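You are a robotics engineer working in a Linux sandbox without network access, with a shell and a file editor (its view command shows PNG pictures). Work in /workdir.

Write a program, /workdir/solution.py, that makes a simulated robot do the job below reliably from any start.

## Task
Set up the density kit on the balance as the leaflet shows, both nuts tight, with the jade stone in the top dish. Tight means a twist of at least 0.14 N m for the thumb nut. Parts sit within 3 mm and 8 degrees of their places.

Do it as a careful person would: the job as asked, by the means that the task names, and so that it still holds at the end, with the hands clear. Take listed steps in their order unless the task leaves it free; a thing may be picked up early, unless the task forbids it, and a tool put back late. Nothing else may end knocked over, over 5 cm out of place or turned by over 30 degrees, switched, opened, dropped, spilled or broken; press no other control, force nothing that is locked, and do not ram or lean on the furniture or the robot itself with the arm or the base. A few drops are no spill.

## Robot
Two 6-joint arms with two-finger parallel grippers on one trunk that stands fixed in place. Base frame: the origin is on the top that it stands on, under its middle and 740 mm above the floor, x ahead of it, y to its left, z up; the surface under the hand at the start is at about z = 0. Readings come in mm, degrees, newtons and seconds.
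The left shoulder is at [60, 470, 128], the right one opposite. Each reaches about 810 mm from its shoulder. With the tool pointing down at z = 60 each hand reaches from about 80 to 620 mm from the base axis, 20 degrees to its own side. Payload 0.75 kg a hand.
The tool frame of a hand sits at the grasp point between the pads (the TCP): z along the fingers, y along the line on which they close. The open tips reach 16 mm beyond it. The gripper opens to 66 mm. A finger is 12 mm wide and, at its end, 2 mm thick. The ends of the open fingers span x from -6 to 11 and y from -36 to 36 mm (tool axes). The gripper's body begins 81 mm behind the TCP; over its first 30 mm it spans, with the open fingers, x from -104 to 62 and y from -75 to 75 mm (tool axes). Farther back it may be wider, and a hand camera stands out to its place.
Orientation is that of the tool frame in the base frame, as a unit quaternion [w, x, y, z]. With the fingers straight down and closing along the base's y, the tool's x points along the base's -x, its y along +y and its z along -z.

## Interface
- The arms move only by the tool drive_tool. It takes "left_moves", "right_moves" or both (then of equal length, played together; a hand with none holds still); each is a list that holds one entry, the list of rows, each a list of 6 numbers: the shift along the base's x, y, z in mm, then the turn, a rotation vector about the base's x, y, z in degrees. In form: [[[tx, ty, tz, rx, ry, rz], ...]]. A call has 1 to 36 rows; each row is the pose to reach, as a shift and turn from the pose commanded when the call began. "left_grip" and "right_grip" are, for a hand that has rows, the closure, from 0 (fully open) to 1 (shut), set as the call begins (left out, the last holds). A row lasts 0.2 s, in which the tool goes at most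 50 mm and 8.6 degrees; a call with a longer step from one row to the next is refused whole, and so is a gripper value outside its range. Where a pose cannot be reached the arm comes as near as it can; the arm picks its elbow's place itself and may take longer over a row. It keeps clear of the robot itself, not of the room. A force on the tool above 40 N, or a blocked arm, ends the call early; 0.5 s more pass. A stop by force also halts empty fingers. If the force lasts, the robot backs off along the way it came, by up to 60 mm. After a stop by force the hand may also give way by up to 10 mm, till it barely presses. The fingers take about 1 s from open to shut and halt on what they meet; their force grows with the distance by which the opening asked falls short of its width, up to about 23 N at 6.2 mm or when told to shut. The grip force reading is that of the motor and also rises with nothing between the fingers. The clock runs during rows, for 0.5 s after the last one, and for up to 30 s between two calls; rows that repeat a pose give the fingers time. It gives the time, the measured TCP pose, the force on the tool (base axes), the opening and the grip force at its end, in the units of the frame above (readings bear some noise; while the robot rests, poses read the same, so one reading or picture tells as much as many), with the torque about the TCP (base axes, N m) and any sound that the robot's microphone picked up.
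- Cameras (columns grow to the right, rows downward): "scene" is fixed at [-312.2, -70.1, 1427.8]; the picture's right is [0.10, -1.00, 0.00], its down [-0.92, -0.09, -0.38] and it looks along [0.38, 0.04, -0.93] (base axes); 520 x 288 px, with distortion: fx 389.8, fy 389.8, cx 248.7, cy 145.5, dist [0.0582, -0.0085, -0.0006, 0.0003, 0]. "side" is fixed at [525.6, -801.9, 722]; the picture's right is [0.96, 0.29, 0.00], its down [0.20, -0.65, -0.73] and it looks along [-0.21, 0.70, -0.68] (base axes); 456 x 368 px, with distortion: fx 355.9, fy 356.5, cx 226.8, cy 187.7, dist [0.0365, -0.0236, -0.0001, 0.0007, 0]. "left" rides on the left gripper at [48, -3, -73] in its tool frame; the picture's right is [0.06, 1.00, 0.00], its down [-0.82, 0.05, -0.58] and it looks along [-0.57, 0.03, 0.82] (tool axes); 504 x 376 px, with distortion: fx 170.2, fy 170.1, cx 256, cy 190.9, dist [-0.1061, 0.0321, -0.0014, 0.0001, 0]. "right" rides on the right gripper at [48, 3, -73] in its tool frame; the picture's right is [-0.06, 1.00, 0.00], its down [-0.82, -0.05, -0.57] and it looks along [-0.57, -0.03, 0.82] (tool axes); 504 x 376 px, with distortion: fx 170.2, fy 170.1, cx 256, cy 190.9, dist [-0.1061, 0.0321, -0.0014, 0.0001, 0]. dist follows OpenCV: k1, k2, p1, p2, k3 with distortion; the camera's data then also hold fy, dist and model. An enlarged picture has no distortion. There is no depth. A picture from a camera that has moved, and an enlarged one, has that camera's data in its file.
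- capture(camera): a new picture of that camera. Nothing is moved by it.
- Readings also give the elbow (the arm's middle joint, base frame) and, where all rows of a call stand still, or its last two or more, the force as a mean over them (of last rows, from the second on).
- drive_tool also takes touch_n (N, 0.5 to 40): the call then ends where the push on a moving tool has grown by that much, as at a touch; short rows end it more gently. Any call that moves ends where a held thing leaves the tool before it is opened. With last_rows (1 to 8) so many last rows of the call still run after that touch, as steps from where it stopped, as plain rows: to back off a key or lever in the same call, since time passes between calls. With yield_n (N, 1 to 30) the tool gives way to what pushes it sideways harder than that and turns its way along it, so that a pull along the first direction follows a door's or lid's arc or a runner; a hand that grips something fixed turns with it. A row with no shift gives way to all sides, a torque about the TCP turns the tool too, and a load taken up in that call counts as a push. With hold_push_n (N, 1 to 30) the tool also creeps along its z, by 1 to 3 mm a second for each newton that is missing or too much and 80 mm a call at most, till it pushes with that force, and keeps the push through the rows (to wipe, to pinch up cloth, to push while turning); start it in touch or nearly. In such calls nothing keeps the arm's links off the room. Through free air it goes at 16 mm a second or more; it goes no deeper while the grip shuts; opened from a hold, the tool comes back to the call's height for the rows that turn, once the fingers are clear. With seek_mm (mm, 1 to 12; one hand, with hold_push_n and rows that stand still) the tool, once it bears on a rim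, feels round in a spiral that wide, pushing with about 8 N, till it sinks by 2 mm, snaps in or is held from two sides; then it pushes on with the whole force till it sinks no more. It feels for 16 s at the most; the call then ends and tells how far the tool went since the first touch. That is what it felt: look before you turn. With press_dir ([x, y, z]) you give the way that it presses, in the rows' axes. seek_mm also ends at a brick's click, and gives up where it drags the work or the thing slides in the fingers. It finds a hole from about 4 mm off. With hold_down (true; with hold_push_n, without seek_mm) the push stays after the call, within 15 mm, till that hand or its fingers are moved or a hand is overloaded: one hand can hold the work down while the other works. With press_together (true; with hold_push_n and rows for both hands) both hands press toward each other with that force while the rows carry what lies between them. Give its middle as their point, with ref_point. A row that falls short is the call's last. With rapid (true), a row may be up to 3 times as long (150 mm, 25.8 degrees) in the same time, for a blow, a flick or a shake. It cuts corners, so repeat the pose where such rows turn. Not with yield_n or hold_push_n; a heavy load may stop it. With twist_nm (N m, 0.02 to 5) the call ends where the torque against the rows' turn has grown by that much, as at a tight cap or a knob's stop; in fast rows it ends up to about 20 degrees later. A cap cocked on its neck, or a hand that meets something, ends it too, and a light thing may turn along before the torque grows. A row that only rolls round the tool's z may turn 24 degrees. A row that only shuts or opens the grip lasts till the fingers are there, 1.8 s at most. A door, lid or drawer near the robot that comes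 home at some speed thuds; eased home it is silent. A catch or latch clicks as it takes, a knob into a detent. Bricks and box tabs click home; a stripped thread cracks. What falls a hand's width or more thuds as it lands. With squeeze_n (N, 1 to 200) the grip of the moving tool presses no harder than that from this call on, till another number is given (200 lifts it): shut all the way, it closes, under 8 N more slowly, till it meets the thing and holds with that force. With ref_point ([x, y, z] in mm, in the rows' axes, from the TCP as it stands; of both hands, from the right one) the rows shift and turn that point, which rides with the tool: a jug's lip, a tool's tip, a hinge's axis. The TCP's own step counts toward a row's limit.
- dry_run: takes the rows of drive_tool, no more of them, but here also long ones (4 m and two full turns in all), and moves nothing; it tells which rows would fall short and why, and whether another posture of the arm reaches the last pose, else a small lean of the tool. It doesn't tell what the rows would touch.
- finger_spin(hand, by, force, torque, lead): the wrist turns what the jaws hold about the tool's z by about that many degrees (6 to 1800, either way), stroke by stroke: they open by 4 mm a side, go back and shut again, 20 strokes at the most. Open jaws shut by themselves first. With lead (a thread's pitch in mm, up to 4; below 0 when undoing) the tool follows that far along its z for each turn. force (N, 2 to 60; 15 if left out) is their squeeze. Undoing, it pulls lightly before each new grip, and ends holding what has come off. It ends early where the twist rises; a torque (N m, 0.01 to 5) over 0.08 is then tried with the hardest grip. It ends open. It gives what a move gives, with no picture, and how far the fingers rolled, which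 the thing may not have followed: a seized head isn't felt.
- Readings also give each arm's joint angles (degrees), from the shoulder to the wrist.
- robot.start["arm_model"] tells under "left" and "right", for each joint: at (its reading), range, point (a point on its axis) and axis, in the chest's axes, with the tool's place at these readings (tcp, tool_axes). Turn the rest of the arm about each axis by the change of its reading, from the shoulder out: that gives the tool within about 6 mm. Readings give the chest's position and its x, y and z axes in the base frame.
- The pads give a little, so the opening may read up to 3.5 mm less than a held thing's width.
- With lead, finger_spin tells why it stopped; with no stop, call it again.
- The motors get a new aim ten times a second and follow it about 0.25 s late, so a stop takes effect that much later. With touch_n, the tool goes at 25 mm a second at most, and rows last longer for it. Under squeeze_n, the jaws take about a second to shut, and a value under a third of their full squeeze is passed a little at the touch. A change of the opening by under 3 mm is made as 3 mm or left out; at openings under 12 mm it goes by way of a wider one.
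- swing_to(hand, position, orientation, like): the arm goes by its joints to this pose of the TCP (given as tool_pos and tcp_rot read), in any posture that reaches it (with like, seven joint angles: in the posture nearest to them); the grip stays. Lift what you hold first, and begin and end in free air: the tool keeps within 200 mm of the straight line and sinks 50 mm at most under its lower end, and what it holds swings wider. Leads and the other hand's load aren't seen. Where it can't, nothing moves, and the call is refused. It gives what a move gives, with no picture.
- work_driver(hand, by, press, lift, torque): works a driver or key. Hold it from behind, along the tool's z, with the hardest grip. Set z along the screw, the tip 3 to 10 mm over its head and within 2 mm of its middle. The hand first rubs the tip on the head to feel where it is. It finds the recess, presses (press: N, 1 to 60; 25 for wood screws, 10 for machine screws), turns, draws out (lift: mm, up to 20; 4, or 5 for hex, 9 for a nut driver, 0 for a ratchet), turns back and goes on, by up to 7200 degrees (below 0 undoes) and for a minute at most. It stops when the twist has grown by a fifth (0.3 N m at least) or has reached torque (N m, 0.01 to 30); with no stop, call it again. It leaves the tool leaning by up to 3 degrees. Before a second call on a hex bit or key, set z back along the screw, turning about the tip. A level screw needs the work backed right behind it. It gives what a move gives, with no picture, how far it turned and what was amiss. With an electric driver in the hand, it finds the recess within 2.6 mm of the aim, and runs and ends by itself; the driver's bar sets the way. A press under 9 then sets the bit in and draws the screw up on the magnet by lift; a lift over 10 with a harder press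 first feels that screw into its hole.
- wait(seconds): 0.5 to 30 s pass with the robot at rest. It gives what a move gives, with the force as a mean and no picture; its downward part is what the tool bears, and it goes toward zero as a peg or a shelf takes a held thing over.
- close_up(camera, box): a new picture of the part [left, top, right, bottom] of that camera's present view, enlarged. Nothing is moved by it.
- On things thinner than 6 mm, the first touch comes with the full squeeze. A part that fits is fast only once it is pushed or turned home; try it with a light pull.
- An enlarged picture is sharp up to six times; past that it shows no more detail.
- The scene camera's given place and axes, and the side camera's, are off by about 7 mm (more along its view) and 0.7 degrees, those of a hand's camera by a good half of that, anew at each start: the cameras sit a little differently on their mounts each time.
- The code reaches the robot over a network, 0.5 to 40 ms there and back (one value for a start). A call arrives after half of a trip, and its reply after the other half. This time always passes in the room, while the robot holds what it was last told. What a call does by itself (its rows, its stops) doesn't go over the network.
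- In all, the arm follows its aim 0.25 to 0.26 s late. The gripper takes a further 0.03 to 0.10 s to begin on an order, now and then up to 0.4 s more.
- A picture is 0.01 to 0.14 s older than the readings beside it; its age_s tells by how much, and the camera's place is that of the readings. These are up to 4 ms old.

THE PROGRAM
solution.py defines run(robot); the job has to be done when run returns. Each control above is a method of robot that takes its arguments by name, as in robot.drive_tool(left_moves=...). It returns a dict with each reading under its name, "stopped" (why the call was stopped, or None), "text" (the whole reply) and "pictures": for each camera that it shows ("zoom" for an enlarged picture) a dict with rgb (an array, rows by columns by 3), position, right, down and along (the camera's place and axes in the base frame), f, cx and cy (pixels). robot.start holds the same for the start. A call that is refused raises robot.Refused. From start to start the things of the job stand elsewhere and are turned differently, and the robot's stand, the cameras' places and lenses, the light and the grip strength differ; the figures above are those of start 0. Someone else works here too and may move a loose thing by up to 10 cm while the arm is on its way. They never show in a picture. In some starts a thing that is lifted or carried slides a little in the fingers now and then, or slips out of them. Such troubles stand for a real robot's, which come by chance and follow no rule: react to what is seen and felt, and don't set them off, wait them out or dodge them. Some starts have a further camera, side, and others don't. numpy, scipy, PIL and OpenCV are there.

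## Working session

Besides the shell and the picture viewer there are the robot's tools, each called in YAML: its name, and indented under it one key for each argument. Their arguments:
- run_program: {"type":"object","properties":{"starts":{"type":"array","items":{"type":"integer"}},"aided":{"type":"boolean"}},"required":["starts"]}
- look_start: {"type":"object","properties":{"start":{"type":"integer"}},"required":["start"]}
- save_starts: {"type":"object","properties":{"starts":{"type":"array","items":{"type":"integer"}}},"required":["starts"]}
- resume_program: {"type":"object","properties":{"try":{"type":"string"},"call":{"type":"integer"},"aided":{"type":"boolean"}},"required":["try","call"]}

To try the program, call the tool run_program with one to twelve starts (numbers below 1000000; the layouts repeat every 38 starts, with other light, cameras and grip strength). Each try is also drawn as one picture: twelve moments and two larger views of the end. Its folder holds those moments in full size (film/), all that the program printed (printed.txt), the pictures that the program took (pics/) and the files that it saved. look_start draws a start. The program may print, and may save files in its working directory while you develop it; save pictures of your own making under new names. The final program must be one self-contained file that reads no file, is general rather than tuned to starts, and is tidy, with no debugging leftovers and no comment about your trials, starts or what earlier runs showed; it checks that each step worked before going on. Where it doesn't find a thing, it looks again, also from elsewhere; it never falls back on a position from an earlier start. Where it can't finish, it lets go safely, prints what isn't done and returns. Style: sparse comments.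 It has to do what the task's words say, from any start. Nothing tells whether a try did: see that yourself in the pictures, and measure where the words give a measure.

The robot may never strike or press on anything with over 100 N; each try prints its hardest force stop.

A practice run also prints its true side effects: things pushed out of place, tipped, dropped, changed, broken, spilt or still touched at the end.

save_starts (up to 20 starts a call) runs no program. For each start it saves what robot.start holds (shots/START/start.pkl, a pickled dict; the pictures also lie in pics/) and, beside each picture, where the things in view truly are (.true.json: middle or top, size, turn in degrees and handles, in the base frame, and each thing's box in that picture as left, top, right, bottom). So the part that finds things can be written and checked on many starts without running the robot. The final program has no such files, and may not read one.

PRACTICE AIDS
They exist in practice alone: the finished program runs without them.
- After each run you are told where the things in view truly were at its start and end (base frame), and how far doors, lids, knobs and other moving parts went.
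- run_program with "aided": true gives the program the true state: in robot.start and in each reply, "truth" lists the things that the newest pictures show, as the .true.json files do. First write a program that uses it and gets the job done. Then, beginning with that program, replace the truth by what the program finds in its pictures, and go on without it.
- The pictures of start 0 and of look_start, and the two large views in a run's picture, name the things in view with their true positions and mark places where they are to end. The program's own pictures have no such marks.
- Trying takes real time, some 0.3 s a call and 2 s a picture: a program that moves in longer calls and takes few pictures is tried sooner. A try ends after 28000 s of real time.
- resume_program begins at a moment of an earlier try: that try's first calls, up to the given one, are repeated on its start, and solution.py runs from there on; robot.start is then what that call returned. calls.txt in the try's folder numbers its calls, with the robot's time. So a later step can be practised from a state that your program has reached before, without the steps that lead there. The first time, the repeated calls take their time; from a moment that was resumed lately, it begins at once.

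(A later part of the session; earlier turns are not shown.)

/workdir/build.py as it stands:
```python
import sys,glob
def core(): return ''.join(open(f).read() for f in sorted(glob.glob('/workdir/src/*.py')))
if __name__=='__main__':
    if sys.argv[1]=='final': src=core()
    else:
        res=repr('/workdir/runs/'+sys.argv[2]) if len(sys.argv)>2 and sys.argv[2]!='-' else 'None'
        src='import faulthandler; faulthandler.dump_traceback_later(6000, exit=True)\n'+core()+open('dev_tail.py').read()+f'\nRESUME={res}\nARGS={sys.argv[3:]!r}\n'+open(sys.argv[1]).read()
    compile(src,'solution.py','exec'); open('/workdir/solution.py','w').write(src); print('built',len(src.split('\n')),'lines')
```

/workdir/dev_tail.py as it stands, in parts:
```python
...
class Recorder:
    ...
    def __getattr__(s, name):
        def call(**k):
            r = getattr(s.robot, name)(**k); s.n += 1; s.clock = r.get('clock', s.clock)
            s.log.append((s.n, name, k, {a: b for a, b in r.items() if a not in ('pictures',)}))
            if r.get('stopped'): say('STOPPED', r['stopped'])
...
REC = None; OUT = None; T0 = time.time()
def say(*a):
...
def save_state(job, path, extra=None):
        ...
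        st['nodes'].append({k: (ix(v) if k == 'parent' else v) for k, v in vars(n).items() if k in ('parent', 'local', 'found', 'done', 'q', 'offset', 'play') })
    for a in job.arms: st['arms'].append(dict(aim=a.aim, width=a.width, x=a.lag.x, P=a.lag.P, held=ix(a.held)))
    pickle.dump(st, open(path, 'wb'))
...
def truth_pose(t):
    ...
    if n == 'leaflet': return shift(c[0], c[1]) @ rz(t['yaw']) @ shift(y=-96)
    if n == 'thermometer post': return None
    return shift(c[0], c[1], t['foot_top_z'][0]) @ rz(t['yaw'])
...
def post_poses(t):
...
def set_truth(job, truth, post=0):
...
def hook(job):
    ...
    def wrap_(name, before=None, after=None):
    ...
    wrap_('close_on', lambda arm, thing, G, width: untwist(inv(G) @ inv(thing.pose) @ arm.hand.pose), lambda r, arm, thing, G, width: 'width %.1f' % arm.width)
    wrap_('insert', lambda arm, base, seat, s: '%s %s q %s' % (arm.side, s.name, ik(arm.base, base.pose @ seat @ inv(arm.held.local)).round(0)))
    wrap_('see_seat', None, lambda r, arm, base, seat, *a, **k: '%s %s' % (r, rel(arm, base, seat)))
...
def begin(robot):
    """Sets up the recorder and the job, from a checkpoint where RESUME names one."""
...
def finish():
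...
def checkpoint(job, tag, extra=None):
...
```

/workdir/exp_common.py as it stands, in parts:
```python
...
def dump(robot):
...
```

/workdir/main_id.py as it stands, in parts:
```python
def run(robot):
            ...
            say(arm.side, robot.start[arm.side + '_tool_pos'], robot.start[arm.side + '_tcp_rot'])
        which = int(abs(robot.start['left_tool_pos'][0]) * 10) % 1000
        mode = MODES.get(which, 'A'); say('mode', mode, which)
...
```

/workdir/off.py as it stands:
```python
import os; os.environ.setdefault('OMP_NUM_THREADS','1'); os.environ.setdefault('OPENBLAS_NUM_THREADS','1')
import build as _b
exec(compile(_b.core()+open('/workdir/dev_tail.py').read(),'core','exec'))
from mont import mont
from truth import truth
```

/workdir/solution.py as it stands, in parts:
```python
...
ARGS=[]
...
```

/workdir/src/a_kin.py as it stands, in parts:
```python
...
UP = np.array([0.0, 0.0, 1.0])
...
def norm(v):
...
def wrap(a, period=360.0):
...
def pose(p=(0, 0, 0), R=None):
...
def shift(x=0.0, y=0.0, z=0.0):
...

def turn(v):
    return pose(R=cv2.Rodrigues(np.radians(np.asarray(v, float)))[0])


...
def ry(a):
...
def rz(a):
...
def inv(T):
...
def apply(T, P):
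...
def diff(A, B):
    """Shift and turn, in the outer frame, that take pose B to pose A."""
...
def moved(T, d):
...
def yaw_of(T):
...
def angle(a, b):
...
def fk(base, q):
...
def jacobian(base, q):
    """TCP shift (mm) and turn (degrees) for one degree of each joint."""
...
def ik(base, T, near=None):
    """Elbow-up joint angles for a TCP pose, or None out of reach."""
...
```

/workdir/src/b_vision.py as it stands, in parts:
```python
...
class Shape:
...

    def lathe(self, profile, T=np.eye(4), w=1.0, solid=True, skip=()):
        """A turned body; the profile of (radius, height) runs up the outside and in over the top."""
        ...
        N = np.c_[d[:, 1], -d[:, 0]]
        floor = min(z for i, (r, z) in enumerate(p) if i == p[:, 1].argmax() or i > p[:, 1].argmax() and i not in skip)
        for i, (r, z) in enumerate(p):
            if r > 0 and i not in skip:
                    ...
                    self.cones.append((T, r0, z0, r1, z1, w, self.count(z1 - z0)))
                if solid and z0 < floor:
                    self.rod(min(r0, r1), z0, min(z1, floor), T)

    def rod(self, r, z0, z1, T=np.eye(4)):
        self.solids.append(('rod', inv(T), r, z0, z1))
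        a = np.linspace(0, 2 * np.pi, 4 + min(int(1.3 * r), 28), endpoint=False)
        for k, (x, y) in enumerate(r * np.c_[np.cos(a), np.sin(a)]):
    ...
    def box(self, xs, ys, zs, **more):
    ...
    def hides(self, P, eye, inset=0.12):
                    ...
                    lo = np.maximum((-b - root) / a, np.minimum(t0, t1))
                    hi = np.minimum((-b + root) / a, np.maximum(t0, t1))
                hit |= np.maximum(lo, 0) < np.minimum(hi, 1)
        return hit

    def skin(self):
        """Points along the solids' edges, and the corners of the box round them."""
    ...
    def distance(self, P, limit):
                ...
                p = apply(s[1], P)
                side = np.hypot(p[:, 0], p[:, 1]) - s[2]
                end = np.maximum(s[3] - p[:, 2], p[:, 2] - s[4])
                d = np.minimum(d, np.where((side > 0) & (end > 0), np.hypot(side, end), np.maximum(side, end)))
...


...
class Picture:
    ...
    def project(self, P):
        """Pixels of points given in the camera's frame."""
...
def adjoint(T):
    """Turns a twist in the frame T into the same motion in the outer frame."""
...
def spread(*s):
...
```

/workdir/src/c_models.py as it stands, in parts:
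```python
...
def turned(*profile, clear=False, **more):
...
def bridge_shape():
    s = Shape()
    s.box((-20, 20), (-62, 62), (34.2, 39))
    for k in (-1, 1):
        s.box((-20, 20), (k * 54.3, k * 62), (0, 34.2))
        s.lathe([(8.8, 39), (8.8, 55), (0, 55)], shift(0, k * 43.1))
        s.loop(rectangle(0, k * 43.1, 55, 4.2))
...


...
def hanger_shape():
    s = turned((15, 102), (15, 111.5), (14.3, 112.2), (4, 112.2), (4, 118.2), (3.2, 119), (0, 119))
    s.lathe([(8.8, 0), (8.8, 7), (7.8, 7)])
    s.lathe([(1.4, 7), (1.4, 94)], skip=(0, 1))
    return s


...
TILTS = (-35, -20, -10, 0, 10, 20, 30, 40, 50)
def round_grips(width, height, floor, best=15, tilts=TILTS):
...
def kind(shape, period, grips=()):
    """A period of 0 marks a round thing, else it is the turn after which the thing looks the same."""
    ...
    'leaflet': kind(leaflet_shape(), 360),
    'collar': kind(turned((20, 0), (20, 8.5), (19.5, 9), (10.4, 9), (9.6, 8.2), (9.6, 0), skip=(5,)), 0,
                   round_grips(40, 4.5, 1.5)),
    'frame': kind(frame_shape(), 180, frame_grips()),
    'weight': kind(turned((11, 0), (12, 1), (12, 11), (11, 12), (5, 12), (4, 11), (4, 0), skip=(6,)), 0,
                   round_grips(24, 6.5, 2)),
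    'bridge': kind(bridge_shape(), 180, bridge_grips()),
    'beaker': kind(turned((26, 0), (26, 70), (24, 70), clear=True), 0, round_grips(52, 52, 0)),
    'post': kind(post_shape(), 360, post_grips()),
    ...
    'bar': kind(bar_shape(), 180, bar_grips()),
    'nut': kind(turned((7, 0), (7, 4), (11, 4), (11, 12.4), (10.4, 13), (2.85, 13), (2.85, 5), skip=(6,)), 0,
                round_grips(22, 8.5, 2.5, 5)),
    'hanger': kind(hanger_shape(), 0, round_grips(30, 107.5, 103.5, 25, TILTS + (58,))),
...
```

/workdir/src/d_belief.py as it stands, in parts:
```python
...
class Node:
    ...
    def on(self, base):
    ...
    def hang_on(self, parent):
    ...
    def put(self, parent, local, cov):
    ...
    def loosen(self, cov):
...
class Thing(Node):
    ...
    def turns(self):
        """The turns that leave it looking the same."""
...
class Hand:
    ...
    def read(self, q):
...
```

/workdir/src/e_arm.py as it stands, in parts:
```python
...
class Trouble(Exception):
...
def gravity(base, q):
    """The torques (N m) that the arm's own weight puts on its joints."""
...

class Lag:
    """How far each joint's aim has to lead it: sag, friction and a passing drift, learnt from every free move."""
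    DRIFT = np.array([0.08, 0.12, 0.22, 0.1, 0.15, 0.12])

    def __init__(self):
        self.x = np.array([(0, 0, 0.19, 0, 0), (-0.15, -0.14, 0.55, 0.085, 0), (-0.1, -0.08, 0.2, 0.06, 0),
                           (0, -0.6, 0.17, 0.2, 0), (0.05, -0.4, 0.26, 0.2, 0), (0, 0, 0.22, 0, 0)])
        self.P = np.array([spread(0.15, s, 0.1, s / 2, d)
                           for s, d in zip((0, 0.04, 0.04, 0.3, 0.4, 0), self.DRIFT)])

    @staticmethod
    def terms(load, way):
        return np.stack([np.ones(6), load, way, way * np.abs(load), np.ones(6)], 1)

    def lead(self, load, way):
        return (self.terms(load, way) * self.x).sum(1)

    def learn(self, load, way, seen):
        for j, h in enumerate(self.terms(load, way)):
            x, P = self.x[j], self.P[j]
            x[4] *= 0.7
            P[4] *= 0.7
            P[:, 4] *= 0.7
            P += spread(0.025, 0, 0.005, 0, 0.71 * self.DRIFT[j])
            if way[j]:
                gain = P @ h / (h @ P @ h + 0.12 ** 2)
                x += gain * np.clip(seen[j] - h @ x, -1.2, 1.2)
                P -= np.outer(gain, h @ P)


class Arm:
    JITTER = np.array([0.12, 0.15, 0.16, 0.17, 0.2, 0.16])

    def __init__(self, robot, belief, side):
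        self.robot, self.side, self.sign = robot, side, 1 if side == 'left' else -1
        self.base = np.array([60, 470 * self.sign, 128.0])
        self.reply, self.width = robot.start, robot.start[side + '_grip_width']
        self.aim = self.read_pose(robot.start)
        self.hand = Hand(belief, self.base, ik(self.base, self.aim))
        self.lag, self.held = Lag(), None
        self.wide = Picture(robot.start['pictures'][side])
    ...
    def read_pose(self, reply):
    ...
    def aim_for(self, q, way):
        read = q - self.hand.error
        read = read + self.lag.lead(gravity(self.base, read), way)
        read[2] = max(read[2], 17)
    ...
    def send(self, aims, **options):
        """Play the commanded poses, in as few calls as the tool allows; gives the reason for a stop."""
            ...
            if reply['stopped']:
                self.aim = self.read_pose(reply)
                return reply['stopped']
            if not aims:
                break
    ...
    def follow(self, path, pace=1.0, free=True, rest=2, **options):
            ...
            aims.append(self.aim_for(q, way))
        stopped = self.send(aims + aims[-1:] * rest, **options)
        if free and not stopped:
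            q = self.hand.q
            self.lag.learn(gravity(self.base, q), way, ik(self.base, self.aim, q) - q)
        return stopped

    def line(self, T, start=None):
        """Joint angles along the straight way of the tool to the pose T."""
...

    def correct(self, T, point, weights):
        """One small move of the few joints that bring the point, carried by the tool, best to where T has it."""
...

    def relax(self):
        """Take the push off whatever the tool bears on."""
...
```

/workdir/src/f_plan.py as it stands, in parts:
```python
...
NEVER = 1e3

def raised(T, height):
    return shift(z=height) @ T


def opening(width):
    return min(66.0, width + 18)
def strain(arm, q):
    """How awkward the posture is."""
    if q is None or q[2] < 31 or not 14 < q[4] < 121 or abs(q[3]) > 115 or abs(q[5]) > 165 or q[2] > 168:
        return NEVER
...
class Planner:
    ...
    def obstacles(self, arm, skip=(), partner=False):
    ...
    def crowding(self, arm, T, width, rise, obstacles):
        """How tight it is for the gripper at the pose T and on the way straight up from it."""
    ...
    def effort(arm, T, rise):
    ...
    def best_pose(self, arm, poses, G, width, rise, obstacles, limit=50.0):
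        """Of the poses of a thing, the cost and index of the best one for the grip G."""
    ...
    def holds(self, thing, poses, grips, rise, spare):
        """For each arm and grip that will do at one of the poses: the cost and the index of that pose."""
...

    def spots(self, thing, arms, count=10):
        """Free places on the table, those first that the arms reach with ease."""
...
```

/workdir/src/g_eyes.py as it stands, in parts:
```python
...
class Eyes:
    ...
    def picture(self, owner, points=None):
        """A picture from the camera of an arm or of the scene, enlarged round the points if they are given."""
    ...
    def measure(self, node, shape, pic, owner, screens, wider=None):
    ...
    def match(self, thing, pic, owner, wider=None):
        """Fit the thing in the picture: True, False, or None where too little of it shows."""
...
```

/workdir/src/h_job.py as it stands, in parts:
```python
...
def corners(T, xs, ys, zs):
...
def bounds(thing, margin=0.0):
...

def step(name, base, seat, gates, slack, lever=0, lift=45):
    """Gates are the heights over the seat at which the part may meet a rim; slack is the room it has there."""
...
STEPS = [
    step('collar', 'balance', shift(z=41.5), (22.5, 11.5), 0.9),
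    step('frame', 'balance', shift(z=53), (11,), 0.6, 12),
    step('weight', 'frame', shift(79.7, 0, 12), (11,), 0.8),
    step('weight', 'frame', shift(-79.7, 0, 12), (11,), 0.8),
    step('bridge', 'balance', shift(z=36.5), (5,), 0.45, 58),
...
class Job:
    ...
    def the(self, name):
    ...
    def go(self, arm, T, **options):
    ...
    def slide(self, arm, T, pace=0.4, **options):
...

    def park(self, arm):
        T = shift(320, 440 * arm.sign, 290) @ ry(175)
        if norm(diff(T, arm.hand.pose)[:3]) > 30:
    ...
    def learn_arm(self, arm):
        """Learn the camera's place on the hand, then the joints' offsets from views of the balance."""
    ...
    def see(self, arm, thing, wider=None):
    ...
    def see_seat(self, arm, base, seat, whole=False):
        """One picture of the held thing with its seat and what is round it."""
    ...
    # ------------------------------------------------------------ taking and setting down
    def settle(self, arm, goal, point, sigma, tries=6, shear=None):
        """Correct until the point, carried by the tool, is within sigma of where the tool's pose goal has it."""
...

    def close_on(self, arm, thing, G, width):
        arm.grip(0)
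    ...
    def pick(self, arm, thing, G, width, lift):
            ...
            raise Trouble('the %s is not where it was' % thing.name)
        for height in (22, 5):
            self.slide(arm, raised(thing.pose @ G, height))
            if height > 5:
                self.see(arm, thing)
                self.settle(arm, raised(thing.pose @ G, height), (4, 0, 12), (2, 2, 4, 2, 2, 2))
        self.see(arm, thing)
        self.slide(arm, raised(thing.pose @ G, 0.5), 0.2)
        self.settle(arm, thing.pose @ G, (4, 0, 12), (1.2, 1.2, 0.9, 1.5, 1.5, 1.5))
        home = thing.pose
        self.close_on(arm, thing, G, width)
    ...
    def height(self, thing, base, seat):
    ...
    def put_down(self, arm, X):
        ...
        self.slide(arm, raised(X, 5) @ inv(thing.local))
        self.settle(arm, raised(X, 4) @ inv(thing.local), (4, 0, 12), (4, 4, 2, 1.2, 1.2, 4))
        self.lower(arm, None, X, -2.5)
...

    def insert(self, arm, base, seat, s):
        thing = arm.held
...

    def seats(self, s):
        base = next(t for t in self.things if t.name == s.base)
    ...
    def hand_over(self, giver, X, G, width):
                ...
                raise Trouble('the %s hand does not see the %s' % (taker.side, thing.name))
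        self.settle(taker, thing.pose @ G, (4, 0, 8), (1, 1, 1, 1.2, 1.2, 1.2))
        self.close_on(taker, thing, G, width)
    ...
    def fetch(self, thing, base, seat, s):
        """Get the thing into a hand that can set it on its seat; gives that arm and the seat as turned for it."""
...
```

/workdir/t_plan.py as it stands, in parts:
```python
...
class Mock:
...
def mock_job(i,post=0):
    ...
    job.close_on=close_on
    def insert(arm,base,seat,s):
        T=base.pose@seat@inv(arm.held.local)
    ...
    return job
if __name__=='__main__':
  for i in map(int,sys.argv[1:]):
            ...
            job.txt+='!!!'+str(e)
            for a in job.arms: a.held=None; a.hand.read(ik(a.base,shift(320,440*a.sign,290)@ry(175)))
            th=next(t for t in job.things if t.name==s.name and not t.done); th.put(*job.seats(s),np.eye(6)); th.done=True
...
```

```bash
cd /workdir
python3 - <<'E'
import re
p='/workdir/src/e_arm.py'; s=open(p).read()
a=s.index('class Lag:'); b=s.index('class Arm:')
s=s[:a]+'''class Lag:
    """How far each joint's aim has to lead it, learnt from every free move.

    Each joint has a constant, a sag, friction, friction under load and a passing drift. The last six numbers tell how
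    far the pose that the robot holds as commanded lies off the one reckoned here."""
    DRIFT = np.array([0.09, 0.1, 0.13, 0.1, 0.12, 0.1])

    def __init__(self, base):
        self.base = base
        self.x = np.r_[0.05, 0, 0.17, 0, 0, 0, -0.186, 0.64, 0.072, 0, -0.05, -0.06, 0.125, 0.08, 0,
                       0, -0.4, 0.1, 0, 0, -0.05, -0.55, 0.18, 0, 0, 0, 0, 0.11, 0, 0, 0, 0, 4, 0, -0.7, 0]
        sags = 0, 0.025, 0.025, 0.15, 0.2, 0
        self.P = spread(*np.ravel([(0.05, s, 0.08, s / 2, d) for s, d in zip(sags, self.DRIFT)]), 3, 3, 4, 0.6, 0.7, 0.3)

    def terms(self, q, way):
        H, K = np.zeros((6, 36)), np.linalg.pinv(jacobian(self.base, q), 1e-3)
        for j, load in enumerate(gravity(self.base, q)):
            H[j, 5 * j:5 * j + 5] = 1, load, way[j], way[j] * abs(load), 1
        H[:, 30:] = -np.c_[K[:, :3], K[:, 3:] @ fk(self.base, q)[:3, :3]]
        return H

    def lead(self, q, way):
        return self.terms(q, way) @ self.x

    def fade(self, index, keep, sigma):
        self.x[index] *= keep
        self.P[index] *= keep
        self.P[:, index] *= keep
        self.P[index, index] += np.square(sigma)

    def learn(self, q, way, seen):
        self.fade(np.arange(4, 30, 5), 0.7, 0.71 * self.DRIFT)
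        self.fade(np.arange(0, 30, 5), 0.99, 0.012)
        for h, lag in zip(self.terms(q, way)[way != 0], seen[way != 0]):
            doubt = h @ self.P @ h + 0.11 ** 2
            doubt = max(doubt, (lag - h @ self.x) ** 2 / 9)
            gain = self.P @ h / doubt
            self.x += gain * (lag - h @ self.x)
            self.P -= np.outer(gain, h @ self.P)

    def restart(self):
        self.fade(np.arange(30, 36), 0, (1.5, 1.5, 2, 0.3, 0.3, 0.3))


'''+s[b:]
s=s.replace('''class Arm:
    JITTER = np.array([0.12, 0.15, 0.16, 0.17, 0.2, 0.16])

''','class Arm:\n')
s=s.replace('self.lag, self.held = Lag(), None','self.lag, self.held = Lag(self.base), None')
s=s.replace('read = read + self.lag.lead(gravity(self.base, read), way)','read = read + self.lag.lead(read, way)')
s=s.replace('''                self.aim = self.read_pose(reply)
                return''','''                self.aim = self.read_pose(reply)
                self.lag.restart()
                return''')
s=s.replace('''        stopped = self.send(aims + aims[-1:] * rest, **options)
        if free and not stopped:
            q = self.hand.q
            self.lag.learn(gravity(self.base, q), way, ik(self.base, self.aim, q) - q)
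        return stopped
''','''        return self.arrive(aims + aims[-1:] * rest, way * (np.abs(path[-1] - path[0]) > 0.3) * free, **options)

    def arrive(self, aims, way, **options):
        stopped = self.send(aims, **options)
        q = self.hand.q
        if way.any() and not stopped:
            self.lag.learn(q, way, ik(self.base, self.aim, q) - q)
        return stopped

    def hop(self, T, rise, free=True):
        """Up and down again onto the pose T, so that each joint comes in from the same side every time."""
        high, low = self.line(raised(T, rise))[-1], self.line(T)[-1]
        way = np.where(low - high < -0.05, -1.0, 1.0)
        back = high - way * np.maximum(np.array([0.3, 0, 0, 0.5, 0.3, 0.5]) - np.abs(low - high), 0)
        down = [self.aim_for(high + share * (low - high), way) for share in (0, 0, 0.35, 0.65, 0.87, 1, 1)]
        return self.arrive([self.aim_for(back, -way)] * 3 + down, way * free)
''')
a=s.index('    def correct('); b=s.index('    def relax(')
s=s[:a]+s[b:]
open(p,'w').write(s)

p='/workdir/src/f_plan.py'; s=open(p).read()
s=s.replace('''def raised(T, height):
    return shift(z=height) @ T


''','')
open(p,'w').write(s)
p='/workdir/src/a_kin.py'; s=open(p).read()
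s=s.replace('''def turn(v):''','''def raised(T, height):
    return shift(z=height) @ T


def turn(v):''')
open(p,'w').write(s)

p='/workdir/src/c_models.py'; s=open(p).read()
s=s.replace("turned((20, 0), (20, 8.5), (19.5, 9), (10.4, 9), (9.6, 8.2), (9.6, 0), skip=(5,))","turned((20, 0), (20, 9), (9.6, 9), (9.6, 0))")
s=s.replace("turned((11, 0), (12, 1), (12, 11), (11, 12), (5, 12), (4, 11), (4, 0), skip=(6,))","turned((12, 0), (12, 12), (5, 12), (4, 11), (4, 0), skip=(4,))")
s=s.replace('''    s.box((-20, 20), (-62, 62), (34.2, 39))
    for k in (-1, 1):
        s.box((-20, 20), (k * 54.3, k * 62), (0, 34.2))
''','''    s.box((-20, 20), (-54.3, 54.3), (34.2, 39), keep=lambda a, b: a[1] != b[1])
    for k in (-1, 1):
        s.box((-20, 20), (k * 54.3, k * 62), (0, 39), keep=lambda a, b: max(abs(a[1]), abs(b[1])) > 60 or min(a[2], b[2]) < 1)
''')
open(p,'w').write(s)
E
cat > t_why.py <<'E'
exec(open('t_plan.py').read().split("if __name__")[0])
def setup(i,upto,post=0):
    job=mock_job(i,post); job.txt=''
    for arm in job.arms: job.park(arm)
    for s in STEPS[:upto]:
        th=next(t for t in job.things if t.name==s.name and not t.done); th.put(*job.seats(s),np.eye(6)); th.done=True
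    return job
def why(job,thing,poses,grips,rise,spare):
    for arm in job.arms:
        ob=job.plan.obstacles(arm,[thing]); row=[]
        for G,w,_ in grips:
            e=[job.plan.effort(arm,X@G,rise) for X in poses]; c,k=job.plan.best_pose(arm,poses,G,min(66,w+spare),rise,ob,300)
            row.append('%.0f:%s'%(angle((poses[0]@G)[:3,2],-UP)*np.sign(-(poses[0]@G)[2,0]+1e-3),'R' if min(e)>300 else 'C' if k is None else '%.1f'%c))
        print('   ',arm.side,' '.join(row))
if __name__=='__main__':
  k=int(sys.argv[1])
  for i in map(int,sys.argv[2:]):
    job=setup(i,k); s=STEPS[k]; base,seat=job.seats(s)
    for th in [t for t in job.things if t.name==s.name and not t.done]:
        print(i,s.name,'at',th.pose[:3,3].round(),'seat',(base.pose@seat)[:3,3].round(),'yaw %.0f'%yaw_of(job.the('balance').pose))
        if s.name!='post': why(job,th,[th.pose@S for S in th.turns()],th.kind.grips,s.lift,18)
    print('   ->'); why(job,th,[base.pose@seat@S for S in th.turns()],th.kind.grips,s.gates[0]+22,12)
E
python3 t_why.py 7 2 3 7 12 15; python3 t_why.py 6 2 6; python3 t_why.py 9 6; python3 t_why.py 3 11; python3 t_why.py 5 15
```

```text
Traceback (most recent call last):
  File "/workdir/t_why.py", line 18, in <module>
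    job=setup(i,k); s=STEPS[k]; base,seat=job.seats(s)
  File "/workdir/t_why.py", line 4, in setup
    for arm in job.arms: job.park(arm)
                         ~~~~~~~~^^^^^
  File "core", line 1397, in park
  File "core", line 1385, in go
  File "core", line 1210, in way
  File "core", line 1238, in free
  File "core", line 1082, in room
  File "core", line 308, in gap
  File "core", line 284, in skin
ValueError: need at least one array to concatenate
Traceback (most recent call last):
  File "/workdir/t_why.py", line 18, in <module>
    job=setup(i,k); s=STEPS[k]; base,seat=job.seats(s)
  File "/workdir/t_why.py", line 4, in setup
    for arm in job.arms: job.park(arm)
                         ~~~~~~~~^^^^^
  File "core", line 1397, in park
  File "core", line 1385, in go
  File "core", line 1210, in way
  File "core", line 1238, in free
  File "core", line 1082, in room
  File "core", line 308, in gap
  File "core", line 284, in skin
ValueError: need at least one array to concatenate
Traceback (most recent call last):
  File "/workdir/t_why.py", line 18, in <module>
    job=setup(i,k); s=STEPS[k]; base,seat=job.seats(s)
  File "/workdir/t_why.py", line 4, in setup
    for arm in job.arms: job.park(arm)
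                         ~~~~~~~~^^^^^
  File "core", line 1397, in park
  File "core", line 1385, in go
  File "core", line 1210, in way
  File "core", line 1238, in free
  File "core", line 1082, in room
  File "core", line 308, in gap
  File "core", line 284, in skin
ValueError: need at least one array to concatenate
Traceback (most recent call last):
  File "/workdir/t_why.py", line 18, in <module>
    job=setup(i,k); s=STEPS[k]; base,seat=job.seats(s)
  File "/workdir/t_why.py", line 4, in setup
    for arm in job.arms: job.park(arm)
                         ~~~~~~~~^^^^^
  File "core", line 1397, in park
  File "core", line 1385, in go
  File "core", line 1210, in way
  File "core", line 1238, in free
  File "core", line 1082, in room
  File "core", line 308, in gap
  File "core", line 284, in skin
ValueError: need at least one array to concatenate
Traceback (most recent call last):
  File "/workdir/t_why.py", line 18, in <module>
    job=setup(i,k); s=STEPS[k]; base,seat=job.seats(s)
  File "/workdir/t_why.py", line 4, in setup
    for arm in job.arms: job.park(arm)
                         ~~~~~~~~^^^^^
  File "core", line 1397, in park
  File "core", line 1385, in go
  File "core", line 1210, in way
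  File "core", line 1238, in free
  File "core", line 1082, in room
  File "core", line 308, in gap
  File "core", line 284, in skin
ValueError: need at least one array to concatenate
```

```bash
cd /workdir && python3 - <<'E'
p='/workdir/src/b_vision.py'; s=open(p).read()
s=s.replace('''    def lathe(self, profile, T=np.eye(4), w=1.0, solid=True, skip=()):''','''    def lathe(self, profile, T=np.eye(4), w=1.0, skip=()):''')
s=s.replace('''        floor = min(z for i, (r, z) in enumerate(p) if i == p[:, 1].argmax() or i > p[:, 1].argmax() and i not in skip)
''','''        bore, floor = p[p[:, 1] == p[:, 1].max()][-1, 0], p[-1, 1]
''')
s=s.replace('''                if solid and z0 < floor:
                    self.rod(min(r0, r1), z0, min(z1, floor), T)

    def rod(self, r, z0, z1, T=np.eye(4)):
        self.solids.append(('rod', inv(T), r, z0, z1))
''','''                for low, high, hole in ((z0, min(z1, floor), 0), (max(z0, floor), z1, bore)):
                    if high > low:
                        self.rod(min(r0, r1), low, high, T, hole)

    def rod(self, r, z0, z1, T=np.eye(4), bore=0.0):
        self.solids.append(('rod', inv(T), r, z0, z1, bore))
''')
s=s.replace('''                    hi = np.minimum((-b + root) / a, np.maximum(t0, t1))
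''','''                    hi = np.minimum((-b + root) / a, np.maximum(t0, t1))
                    if s[5]:
                        wide = [np.hypot(*(p + t[:, None] * v)[:, :2].T) for t in (np.maximum(lo, 0), np.minimum(hi, 1))]
                        hi = np.where(np.maximum(*wide) < s[5] + abs(inset), lo, hi)
''')
s=s.replace('''                side = np.hypot(p[:, 0], p[:, 1]) - s[2]
''','''                r = np.hypot(p[:, 0], p[:, 1])
                side = np.maximum(r - s[2], s[5] - r) if s[5] else r - s[2]
''')
open(p,'w').write(s)
p='/workdir/src/c_models.py'; s=open(p).read()
s=s.replace("(2.85, 13), (2.85, 5), skip=(6,))","(2.85, 13), (2.85, 0), skip=(6,))")
s=s.replace("    s.lathe([(8.8, 0), (8.8, 7), (7.8, 7)])\n    s.lathe([(1.4, 7), (1.4, 94)], skip=(0, 1))","    s.lathe([(8.8, 0), (8.8, 7), (0, 7)])\n    s.lathe([(1.4, 7), (1.4, 94), (0, 94)], skip=(0, 1))")
open(p,'w').write(s)
E
python3 t_why.py 7 2 3 7 12 15; python3 t_why.py 6 2 6; python3 t_why.py 9 6; python3 t_why.py 3 11; python3 t_why.py 5 15
```

```text
2 thermometer at [-5. -6. 60.] seat [303. -59.  88.] yaw -84
    left -35:C -20:C -10:C 0:C 10:C 20:C 30:C 40:C 50:C
    right -35:C -20:C -10:C 0:C 10:C 20:C 30:C 40:C 50:C
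   ->
    left -35:0.6 -20:R -10:R 0:R 10:R 20:R 30:0.5 40:0.2 50:0.3
    right -35:0.3 -20:0.2 -10:0.3 0:0.4 10:0.0 20:0.0 30:0.0 40:0.1 50:0.4
3 thermometer at [-5. -6. 60.] seat [344. -83.  88.] yaw -2
    left -35:C -20:C -10:C 0:C 10:C 20:C 30:C 40:C 50:C
    right -35:C -20:C -10:C 0:C 10:C 20:C 30:C 40:C 50:C
   ->
    left -35:1.3 -20:R -10:R 0:R 10:R 20:R 30:R 40:0.5 50:0.3
    right -35:0.3 -20:0.2 -10:0.3 0:0.5 10:0.0 20:0.0 30:0.0 40:0.1 50:0.4
7 thermometer at [-5. -6. 60.] seat [344. -63.  88.] yaw -105
    left -35:C -20:C -10:C 0:C 10:C 20:C 30:C 40:C 50:C
    right -35:C -20:C -10:C 0:C 10:C 20:C 30:C 40:C 50:C
   ->
    left -35:0.8 -20:R -10:R 0:R 10:R 20:R 30:0.6 40:0.1 50:0.2
    right -35:0.3 -20:0.3 -10:0.5 0:1.3 10:0.1 20:0.0 30:0.1 40:0.2 50:0.4
12 thermometer at [-5. -6. 60.] seat [329. -23.  88.] yaw -89
    left -35:C -20:C -10:C 0:C 10:C 20:C 30:C 40:C 50:C
    right -35:C -20:C -10:C 0:C 10:C 20:C 30:C 40:C 50:C
   ->
    left -35:0.5 -20:1.2 -10:R 0:R 10:R 20:0.6 30:0.2 40:0.1 50:0.3
    right -35:0.3 -20:0.5 -10:1.1 0:R 10:0.6 20:0.0 30:0.1 40:0.1 50:0.4
15 thermometer at [-5. -6. 60.] seat [405. -45.  88.] yaw -93
    left -35:C -20:C -10:C 0:C 10:C 20:C 30:C 40:C 50:C
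    right -35:C -20:C -10:C 0:C 10:C 20:C 30:C 40:C 50:C
   ->
    left -35:1.1 -20:R -10:R 0:R 10:R 20:R 30:R 40:0.1 50:0.2
    right -35:0.4 -20:0.8 -10:R 0:R 10:R 20:0.3 30:0.0 40:0.1 50:0.3
2 post at [426. -54.   5.] seat [278. -61.  78.] yaw -84
   ->
    left -35:R -20:R -10:R 0:R 10:R 20:R 30:R 40:1.3 50:1.1 -35:1.4 -20:R -10:R 0:R 10:R 20:R 30:R 40:R 50:R
    right -35:C -20:C -10:0.2 0:0.0 10:0.0 20:0.1 30:0.2 40:0.4 50:0.8 -35:0.3 -20:0.2 -10:0.2 0:0.3 10:0.3 20:C 30:C 40:R 50:R
6 post at [ 346. -271.    5.] seat [338.  -4.  78.] yaw 98
   ->
    left -35:C -20:C -10:1.3 0:R 10:R 20:R 30:R 40:R 50:R -35:R -20:R -10:R 0:R 10:1.1 20:C 30:C 40:C 50:C
    right -35:C -20:C -10:0.7 0:R 10:R 20:R 30:R 40:R 50:R -35:R -20:R -10:R 0:R 10:0.4 20:C 30:C 40:C 50:C
6 nut at [ 528. -218.    0.] seat [288.  40. 192.] yaw 98
    left -35:R -20:R -10:R 0:R 10:R 20:R 30:R 40:R 50:R
    right -35:C -20:C -10:C 0:C 10:C 20:C 30:C 40:C 50:C
6 nut at [ 172. -368.    0.] seat [288.  40. 192.] yaw 98
    left -35:R -20:R -10:R 0:R 10:R 20:R 30:R 40:R 50:R
    right -35:0.0 -20:0.0 -10:0.0 0:R 10:1.3 20:0.6 30:0.7 40:0.8 50:2.3
   ->
    left -35:0.3 -20:0.2 -10:0.3 0:0.4 10:0.0 20:0.0 30:0.0 40:0.0 50:0.3
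    right -35:0.4 -20:0.9 -10:R 0:R 10:R 20:0.3 30:0.0 40:0.0 50:0.2
11 weight at [ 520. -224.    0.] seat [412.  40.  65.] yaw -166
    left -35:R -20:R -10:R 0:R 10:R 20:R 30:R 40:R 50:R
    right -35:C -20:C -10:C 0:C 10:C 20:C 30:C 40:C 50:C
   ->
    left -35:1.7 -20:C -10:C 0:C 10:C 20:C 30:C 40:2.5 50:0.6
    right -35:C -20:C -10:R 0:R 10:R 20:C 30:C 40:C 50:3.2
15 beaker at [356. 377.   0.] seat [423. -46.  76.] yaw -93
    left -35:0.0 -20:0.0 -10:0.0 0:0.0 10:0.0 20:0.0 30:0.3 40:0.6 50:0.7
    right -35:R -20:R -10:R 0:R 10:R 20:R 30:R 40:R 50:R
   ->
    left -35:C -20:R -10:R 0:R 10:R 20:R 30:C 40:C 50:C
    right -35:C -20:C -10:C 0:R 10:C 20:C 30:C 40:C 50:C
```

```bash
cd /workdir && python3 - <<'E'
p='/workdir/src/h_job.py'; s=open(p).read()
a=s.index('def step('); b=s.index('FLAT = ')
s=s[:a]+'''def step(name, base, seat, gate, slack, lift=45):
    """The gate is the height over the seat at which the part first meets a rim; slack is the room it has there."""
    return SimpleNamespace(name=name, base=base, seat=seat, gate=gate, slack=slack, lift=lift)


STEPS = [
    step('collar', 'balance', shift(z=41.5), 22.5, 0.9),
    step('frame', 'balance', shift(z=53), 11, 0.8),
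    step('weight', 'frame', shift(79.7, 0, 12), 11, 0.9),
    step('weight', 'frame', shift(-79.7, 0, 12), 11, 0.9),
    step('bridge', 'balance', shift(z=36.5), 5, 0.5),
    step('beaker', 'bridge', shift(z=39), 6, 1.0),
    step('post', 'bridge', shift(0, -43.1, 41), 14, 0.35),
    step('thermometer', 'post', shift(0, 25, 10), 68, 0.9, lift=80),
    step('bar', 'frame', shift(z=129), 22, 0.7),
    step('nut', 'frame', shift(50, 0, 139), 12, 0.7),
    step('nut', 'frame', shift(-50, 0, 139), 12, 0.7),
    step('hanger', 'bar', shift(z=-92), 102, 1.5, lift=112),
    step('dish', 'hanger', shift(z=112.2), 6.8, 0.8),
    step('jade', 'dish', shift(z=12), 5, 1.5),
]
GRID = np.mgrid[-3:3.1:0.25, -3:3.1:0.25].reshape(2, -1).T
'''+s[b:]
a=s.index('    def settle('); b=s.index('    def close_on(')
s=s[:a]+'''    def settle(self, arm, goal, point, limits, tries=5):
        """Hop until the point, carried by the tool, is within the limits of where the tool's pose goal has it."""
        bias = np.zeros(6)
        for attempt in range(tries + 1):
            miss = np.r_[apply(arm.hand.pose, point) - apply(goal, point), diff(arm.hand.pose, goal)[3:]]
            share = np.abs(miss) / limits
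            if max(norm(share[:2]), *share[2:]) < 1 + 0.1 * attempt:
                return True
            bias += 0.3 * np.clip(miss, -2, 2) * (attempt > 0)
            if attempt < tries:
                self.hop(arm, moved(goal, -bias), 5)
        return False

'''+s[b:]
s=s.replace('''    def park(self, arm):
        T = shift(320, 440 * arm.sign, 290) @ ry(175)''','''    def hop(self, arm, T, rise, free=True):
        stopped = arm.hop(T, rise, free)
        if stopped:
            raise Trouble('the %s arm was stopped: %s' % (arm.side, stopped))

    def park(self, arm):
        T = shift(300, 480 * arm.sign - 20, 300) @ ry(175)''')
s=s.replace('''        for height in (22, 5):
            self.slide(arm, raised(thing.pose @ G, height))
            if height > 5:
                self.see(arm, thing)
                self.settle(arm, raised(thing.pose @ G, height), (4, 0, 12), (2, 2, 4, 2, 2, 2))
        self.see(arm, thing)
        self.slide(arm, raised(thing.pose @ G, 0.5), 0.2)
        self.settle(arm, thing.pose @ G, (4, 0, 12), (1.2, 1.2, 0.9, 1.5, 1.5, 1.5))
''','''        self.slide(arm, raised(thing.pose @ G, 24))
        self.see(arm, thing)
        self.settle(arm, raised(thing.pose @ G, 24), TIPS, (3.5, 3.5, 6, 2, 2, 2))
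        self.slide(arm, raised(thing.pose @ G, 7))
        self.see(arm, thing)
        self.slide(arm, thing.pose @ G, 0.2)
        self.settle(arm, thing.pose @ G, TIPS, (1.5, 1.5, 1.1, 1.5, 1.5, 1.5))
''')
s=s.replace("GRID = np","TIPS = (4, 0, 12)\nGRID = np")
s=s.replace("self.settle(arm, raised(X, 4) @ inv(thing.local), (4, 0, 12), (4, 4, 2, 1.2, 1.2, 4))","self.settle(arm, raised(X, 5) @ inv(thing.local), TIPS, (4, 4, 3, 1.2, 1.2, 4))")
s=s.replace("self.settle(taker, thing.pose @ G, (4, 0, 8), (1, 1, 1, 1.2, 1.2, 1.2))","self.settle(taker, thing.pose @ G, TIPS, (1.3, 1.3, 1.3, 1.2, 1.2, 1.2))")
a=s.index('    def insert('); b=s.index('    def seats(')
s=s[:a]+'''    def sink(self, arm, base, seat, bias):
        """Lower the held thing in its hole as far as it goes; gives the height left."""
        thing = arm.held
        now, stride = self.height(thing, base, seat), 6
        for _ in range(10):
            goal = raised(moved(base.pose @ seat, -bias), max(now - stride, -1.5 if now < 8 else 3))
            self.slide(arm, goal @ inv(thing.local), 0.25, free=False, rest=1)
            before, now = now, self.height(thing, base, seat)
            if now < 0.8 or now > before - 1.5:
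                break
            stride = min(2 * stride, 25)
        self.see_seat(arm, base, seat)
        return self.height(thing, base, seat)

    def insert(self, arm, base, seat, s, enough=1.5):
        """Tap the held thing onto its seat, learning from each miss where the arm lands and where the hole is."""
        thing = arm.held
        self.go(arm, raised(base.pose @ seat, s.gate + 22) @ inv(thing.local))
        self.see_seat(arm, base, seat, whole=True)
        self.see_seat(arm, base, seat)
        self.slide(arm, raised(base.pose @ seat, s.gate + 5) @ inv(thing.local), 0.3)
        self.see_seat(arm, base, seat)
        level, bias, odds, taps = s.gate, np.zeros(6), None, 0
        for _ in range(40):
            if odds is None:
                odds = (1 + (GRID ** 2).sum(1) / 0.7) ** -2.2
            aside = np.r_[max(GRID, key=lambda p: odds @ np.exp(-((GRID - p) ** 2).sum(1) / 0.7)), 0, 0, 0, 0]
            low = max(level - 4.5, -2)
            self.hop(arm, raised(moved(base.pose @ seat, aside - bias), low) @ inv(thing.local), level + 4 - low, False)
            self.see_seat(arm, base, seat)
            miss, now = diff(thing.pose, base.pose @ seat), self.height(thing, base, seat)
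            if now < level - 2 or now < enough:
                level = now if now < 0.8 else self.sink(arm, base, seat, bias - aside)
                if level < enough:
                    return
                odds = None
            else:
                taps += 1
                bias += max(0.4, 0.9 - 0.2 * taps) * np.clip(miss - aside, -2.5, 2.5) * (1, 1, 0, 0, 0, thing.kind.period > 0)
                odds = odds * (1 - 0.7 * np.exp(-((GRID - miss[:2]) ** 2).sum(1) / (2 * s.slack ** 2)))
        raise Trouble('the %s does not go in' % thing.name)

'''+s[b:]
s=s.replace("s.gates[0]","s.gate")
s=s.replace('''        ends = self.plan.holds(thing, [base.pose @ X for X in seats], grips, s.gate + 22, 12)
''','''        finish = self.plan.strokes if s.name == 'nut' else self.plan.holds
        ends = finish(thing, [base.pose @ X for X in seats], grips, s.gate + 22, 12)
''')
open(p,'w').write(s)

p='/workdir/src/f_plan.py'; s=open(p).read()
s=s.replace("q[2] < 31 or","q[2] < 28 or")
s=s.replace('''    def spots(self''','''    def strokes(self, thing, poses, grips, rise, spare):
        """As holds, for poses in a ring round a thread: the start of the longest clockwise stroke."""
        out = {}
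        for arm in self.arms:
            obstacles = self.obstacles(arm, [thing])
            for i, (G, width, _) in enumerate(grips):
                joints = [ik(arm.base, X @ G) for X in poses]
                good = [self.effort(arm, X @ G, 14) < 3 and self.crowding(arm, X @ G, width + spare, 14, obstacles) < 4
                        for X in poses]
                for k, X in enumerate(poses):
                    n = 0
                    while n < 22 and good[k - n] and good[k - n - 1] and norm(joints[k - n] - joints[k - n - 1]) < 45:
                        n += 1
                    cost = 24 / max(n, 1) + self.effort(arm, X @ G, rise) / 2 if n > 1 else NEVER
                    if cost < out.get((arm, i), (20,))[0]:
                        out[arm, i] = cost, k
        return out

    def arc(self, arm, thing, X, G, width):
        """How far the tool, at G on the thing's pose X, can turn clockwise about the thing's axis."""
        obstacles, q = self.obstacles(arm, [thing]), ik(arm.base, X @ G)
        for a in range(5, 330, 5):
            T = X @ rz(-a) @ G
            q = ik(arm.base, T, q)
            if strain(arm, q) > 3.5 or self.crowding(arm, T, width, 0, obstacles) > 5:
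                break
        return a - 5

    def spots(self''')
open(p,'w').write(s)

p='/workdir/src/c_models.py'; s=open(p).read()
s=s.replace("round_grips(52, 52, 0))","round_grips(52, 55, 0, 15, TILTS + (-5, 5, 15)))")
s=s.replace("round_grips(22, 8.5, 2.5, 5))","round_grips(22, 8.5, 2.5, 0, (-10, 0, 6, 12, 18, 24, 30, 37)))")
open(p,'w').write(s)

p='/workdir/dev_tail.py'; s=open(p).read()
s=s.replace("wrap_('insert', lambda arm, base, seat, s:","wrap_('sink', None, lambda r, arm, *a: '%.1f' % r)\n    wrap_('insert', lambda arm, base, seat, s, *a:")
s=s.replace("x=a.lag.x, P=a.lag.P","x=a.lag.x, P=a.lag.P")
open(p,'w').write(s)
s=open('t_plan.py').read().replace('s.gates[0]','s.gate').replace('def insert(arm,base,seat,s):','def insert(arm,base,seat,s,*a):').replace("shift(320,440*a.sign,290)","shift(300,480*a.sign-20,300)"); open('t_plan.py','w').write(s)
s=open('t_why.py').read().replace('s.gates[0]','s.gate'); open('t_why.py','w').write(s)
E
cat > main_a.py <<'E'
def survey_shots(job, robot):
    """Scene tiles and hand pictures, with the truth, for offline work on the detector."""
    shots, truth = [], {}
    def note(r):
        for t in r.get('truth') or []: truth[t['name'], tuple(np.round(np.array(t['centre']) / 8))] = t
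    note(robot.start)
    def keep(owner, r, key):
        note(r); d = dict(r['pictures'][key]); d['rgb'] = cv2.imencode('.png', d['rgb'])[1]
        shots.append(dict(side=owner.side, zoom=key == 'zoom', data=d, C=owner.camera.pose, hands=[(a.side, a.hand.q, a.width) for a in job.arms]))
    r = REC.capture(camera='scene'); keep(job.eyes, r, 'scene')
    wide = job.eyes.wide
    u = wide.project(apply(inv(wide.given), corners(np.eye(4), (0, 620), (-540, 500), (0, 60))))
    size = np.array([wide.w, wide.h], float); lo, hi = np.clip(u.min(0), 0, size), np.clip(u.max(0), 0, size)
    tile = size / (wide.f[0] / 1500 * 1) / 1.0 * 0 + size / np.clip(1550 / wide.f[0], 3, 6)
    n = np.ceil((hi - lo - 0.15 * tile) / (0.85 * tile)).astype(int)
    for x in np.linspace(lo[0], hi[0] - tile[0], n[0]):
        for y in np.linspace(lo[1], hi[1] - tile[1], n[1]):
            keep(job.eyes, REC.close_up(camera='scene', box=[x, y, x + tile[0], y + tile[1]]), 'zoom')
    for arm in job.arms:
        arm.grip(66)
        for x, y, az in ((230, 300, 65), (330, 380, 140)):
            job.go(arm, shift(x, y * arm.sign, 330) @ rz(-az * arm.sign) @ ry(180))
            keep(arm, REC.capture(camera=arm.side), arm.side)
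            for bx, by in ((40, 30), (234, 30), (40, 174), (234, 174)):
                keep(arm, REC.close_up(camera=arm.side, box=[bx, by, bx + 230, by + 172]), 'zoom')
        job.park(arm)
    pickle.dump(dict(shots=shots, truth=list(truth.values())), open('survey.pkl', 'wb'))
    return list(truth.values())

def screw_test(job, arm, nut, base, seat, s):
    G = inv(nut.local); G = nut.kind.grips[int(np.argmin([norm(diff(g[0], rz(yaw_of(g[0] @ inv(G))) @ G)[3:]) for g in nut.kind.grips]))][0]
    job.go(arm, raised(base.pose @ seat, s.gate + 22) @ inv(nut.local))
    job.see_seat(arm, base, seat, whole=True); job.see_seat(arm, base, seat)
    job.slide(arm, raised(base.pose @ seat, s.gate + 5) @ inv(nut.local), 0.3); job.see_seat(arm, base, seat)
    bias = np.zeros(6)
    for k in range(8):
        job.hop(arm, raised(moved(base.pose @ seat, -bias), s.gate - 4.5) @ inv(nut.local), 8.5, False); job.see_seat(arm, base, seat)
        miss = diff(nut.pose, base.pose @ seat)
        if miss[2] < s.gate - 2 or k > 1 and norm(miss[:2]) < .5: break
        bias += .5 * miss * (1, 1, 0, 0, 0, 0)
    job.sink(arm, base, seat, bias)
    lead = 1.0
    def X(): return base.pose @ seat @ shift(*(inv(seat) @ nut.on(base))[:3, 3])
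    span = job.plan.arc(arm, nut, X(), G, 34); say('span', span)
    for stroke in range(int(ARGS[1])):
        X0, H = X(), inv(X()) @ arm.hand.pose
        path, q = [], arm.q
        for a in np.linspace(0, span, int(span / 5) + 1)[1:]:
            q = ik(arm.base, raised(X0, -lead * a / 360 - (1 if stroke == 0 else 0)) @ rz(-a) @ H, q); path.append(q)
        stopped = arm.follow(path, 1, False, twist_nm=0.22)
        r = arm.reply
        say('STROKE', stroke, 'turned %.0f' % wrap(yaw_of(X0 @ H) - yaw_of(arm.hand.pose) - 150) .__add__(150), stopped, 'F', r[arm.side + '_force'], 'T', r[arm.side + '_torque'], 'w', arm.width)
        if stopped: say(r['text'])
        if arm.held:
            job.see_seat(arm, base, seat); arm.relax(); nut.hang_on(base); arm.held = None
        else: arm.relax()
        arm.grip(36)
        nut.local = seat @ shift(0, 0, job.height(nut, base, seat)); nut.loosen(spread(.3, .3, 1.0, .3, .3, 0))
        turned = wrap(yaw_of(X0 @ H) - yaw_of(arm.hand.pose) - 150) + 150
        path, q = [], arm.q
        for a in np.linspace(turned, 0, int(abs(turned) / 5) + 2)[1:]:
            q = ik(arm.base, X() @ rz(-a) @ G, q); path.append(q)
        arm.follow(path, 1)
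        base.loosen(spread(.05, .05, .05, .4, .4, .5))
        pic = job.eyes.picture(arm, corners(base.pose @ seat, (-25, 25), (-25, 25), (-20, 25)))
        seen = [job.eyes.match(t, pic, arm) for t in (job.the('bar'), base, nut)]
        say('NUT', seen, 'height %.2f' % job.height(nut, base, seat))
        if stopped and stroke > 0 and turned < 20 or seen[2] is False and stroke < 2: break
        job.settle(arm, X() @ G, TIPS, (1.5, 1.5, 1.3, 1.5, 1.5, 3))
        arm.grip(0); say('width', arm.width)
        if not 17 < arm.width < 25: arm.grip(36); break
    if arm.width < 30: arm.grip(36)
    job.slide(arm, raised(arm.hand.pose, 30))
    nut.done = True; job.placed.append(nut)

def run(robot):
    job, st = begin(robot)
    try:
        key = int(abs(REC.start['left_tool_pos'][0]) * 10) % 1000
        todo = PLANS.get(key, list(range(14)))
        if st is None:
            for arm in job.arms: job.park(arm)
            truth = survey_shots(job, robot)
            set_truth(job, truth)
            bal, post = job.the('balance'), job.the('post')
            job.eyes.match(bal, job.eyes.picture(job.eyes, bounds(bal, 30)), job.eyes)
            t = next(t for t in truth if t['name'] == 'thermometer post')
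            pic = job.eyes.picture(job.eyes, bounds(post, 40)); sc = []
            for T in post_poses(t):
                post.local = T; f = job.eyes.measure(post, post.shape, pic, job.eyes, []); sc.append(f.score if f else 0)
            T = post_poses(t)[int(np.argmax(sc))]; A = adjoint(inv(T) @ pose(T[:3, 3])); post.put(None, T, A @ spread(2, 2, 1, 2, 2, 2) @ A.T); say('post', np.array(sc))
            if todo:
                for arm in job.arms: job.learn_arm(arm)
            checkpoint(job, '0', 0)
        for n, k in enumerate(todo):
            if st and n < st['extra']: continue
            s = STEPS[k]; say('=== STEP', k, s.name)
            if s.name == 'nut':
                base, seat = job.seats(s); goal = (base.pose @ seat)[:3, 3]
                side = min(job.arms, key=lambda arm: norm(goal - arm.base))
                nut = min((t for t in job.things if t.name == 'nut' and not t.done), key=lambda t: norm(t.pose[:3, 3] - side.base))
                arm, seat = job.fetch(nut, base, seat, s); screw_test(job, arm, nut, base, seat, s)
            else: job.mount(s)
            checkpoint(job, str(n + 1), n + 1)
    except Exception:
        say(traceback.format_exc()); print(traceback.format_exc()[-300:])
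    finish()
E
cat > plans.py <<'E'
import pickle,sys
def key(i): return int(abs(pickle.load(open(f'/workdir/shots/{i}/start.pkl','rb'))['left_tool_pos'][0])*10)%1000
def write(main,plans):
    s=open(main).read().split('\nPLANS=')[0]; d={key(i):v for i,v in plans.items()}; assert len(d)==len(plans)
    open(main,'w').write(s+'\nPLANS=%r\n'%d)
E
python3 t_plan.py 0 1 | cut -c1-400
```

```text
0 25s  coll>r40(0.5) fram>l30(0.3) weig>l40(0.3) weig>r40(0.6) brid>r20(0.1)[10s] beak>r0(0.0) post>HOr>l40(0.8) ther>r20(0.0) bar>l30(0.1) nut>r12(0.3) nut>r0(0.3) hang>r30(0.0) dish>r10(0.0) jade>r30(0.0)
1 38s  coll>r10(0.0) fram>l10(0.1) weig>PUT>l40(0.5)[7s] weig>r40(0.6) brid>l10(0.1) beak>l0(0.1)[7s] post>HOr>l-10(0.4) ther>r20(0.0) bar>l10(0.0) nut>r6(0.7) nut>r-10(0.3) hang>r30(0.0) dish>r40(0.0) jade>l20(0.0)
```

```bash
cd /workdir && python3 - <<'E'
import plans
N=[1,8,9]; H=[1,8,11,12,13]; P=[4,6,7]; W=[0,1,2,3]
plans.write('main_a.py',{2:P,3:N,4:N,6:P,7:H,8:P,11:W,12:H,13:P,15:[1,4,5],18:N,19:H})
E
python3 build.py main_a.py - 0 14; free -m
```

```text
built 1923 lines
               total        used        free      shared  buff/cache   available
Mem:            3984         325        3621          13         257        3659
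Swap:              0           0           0
```

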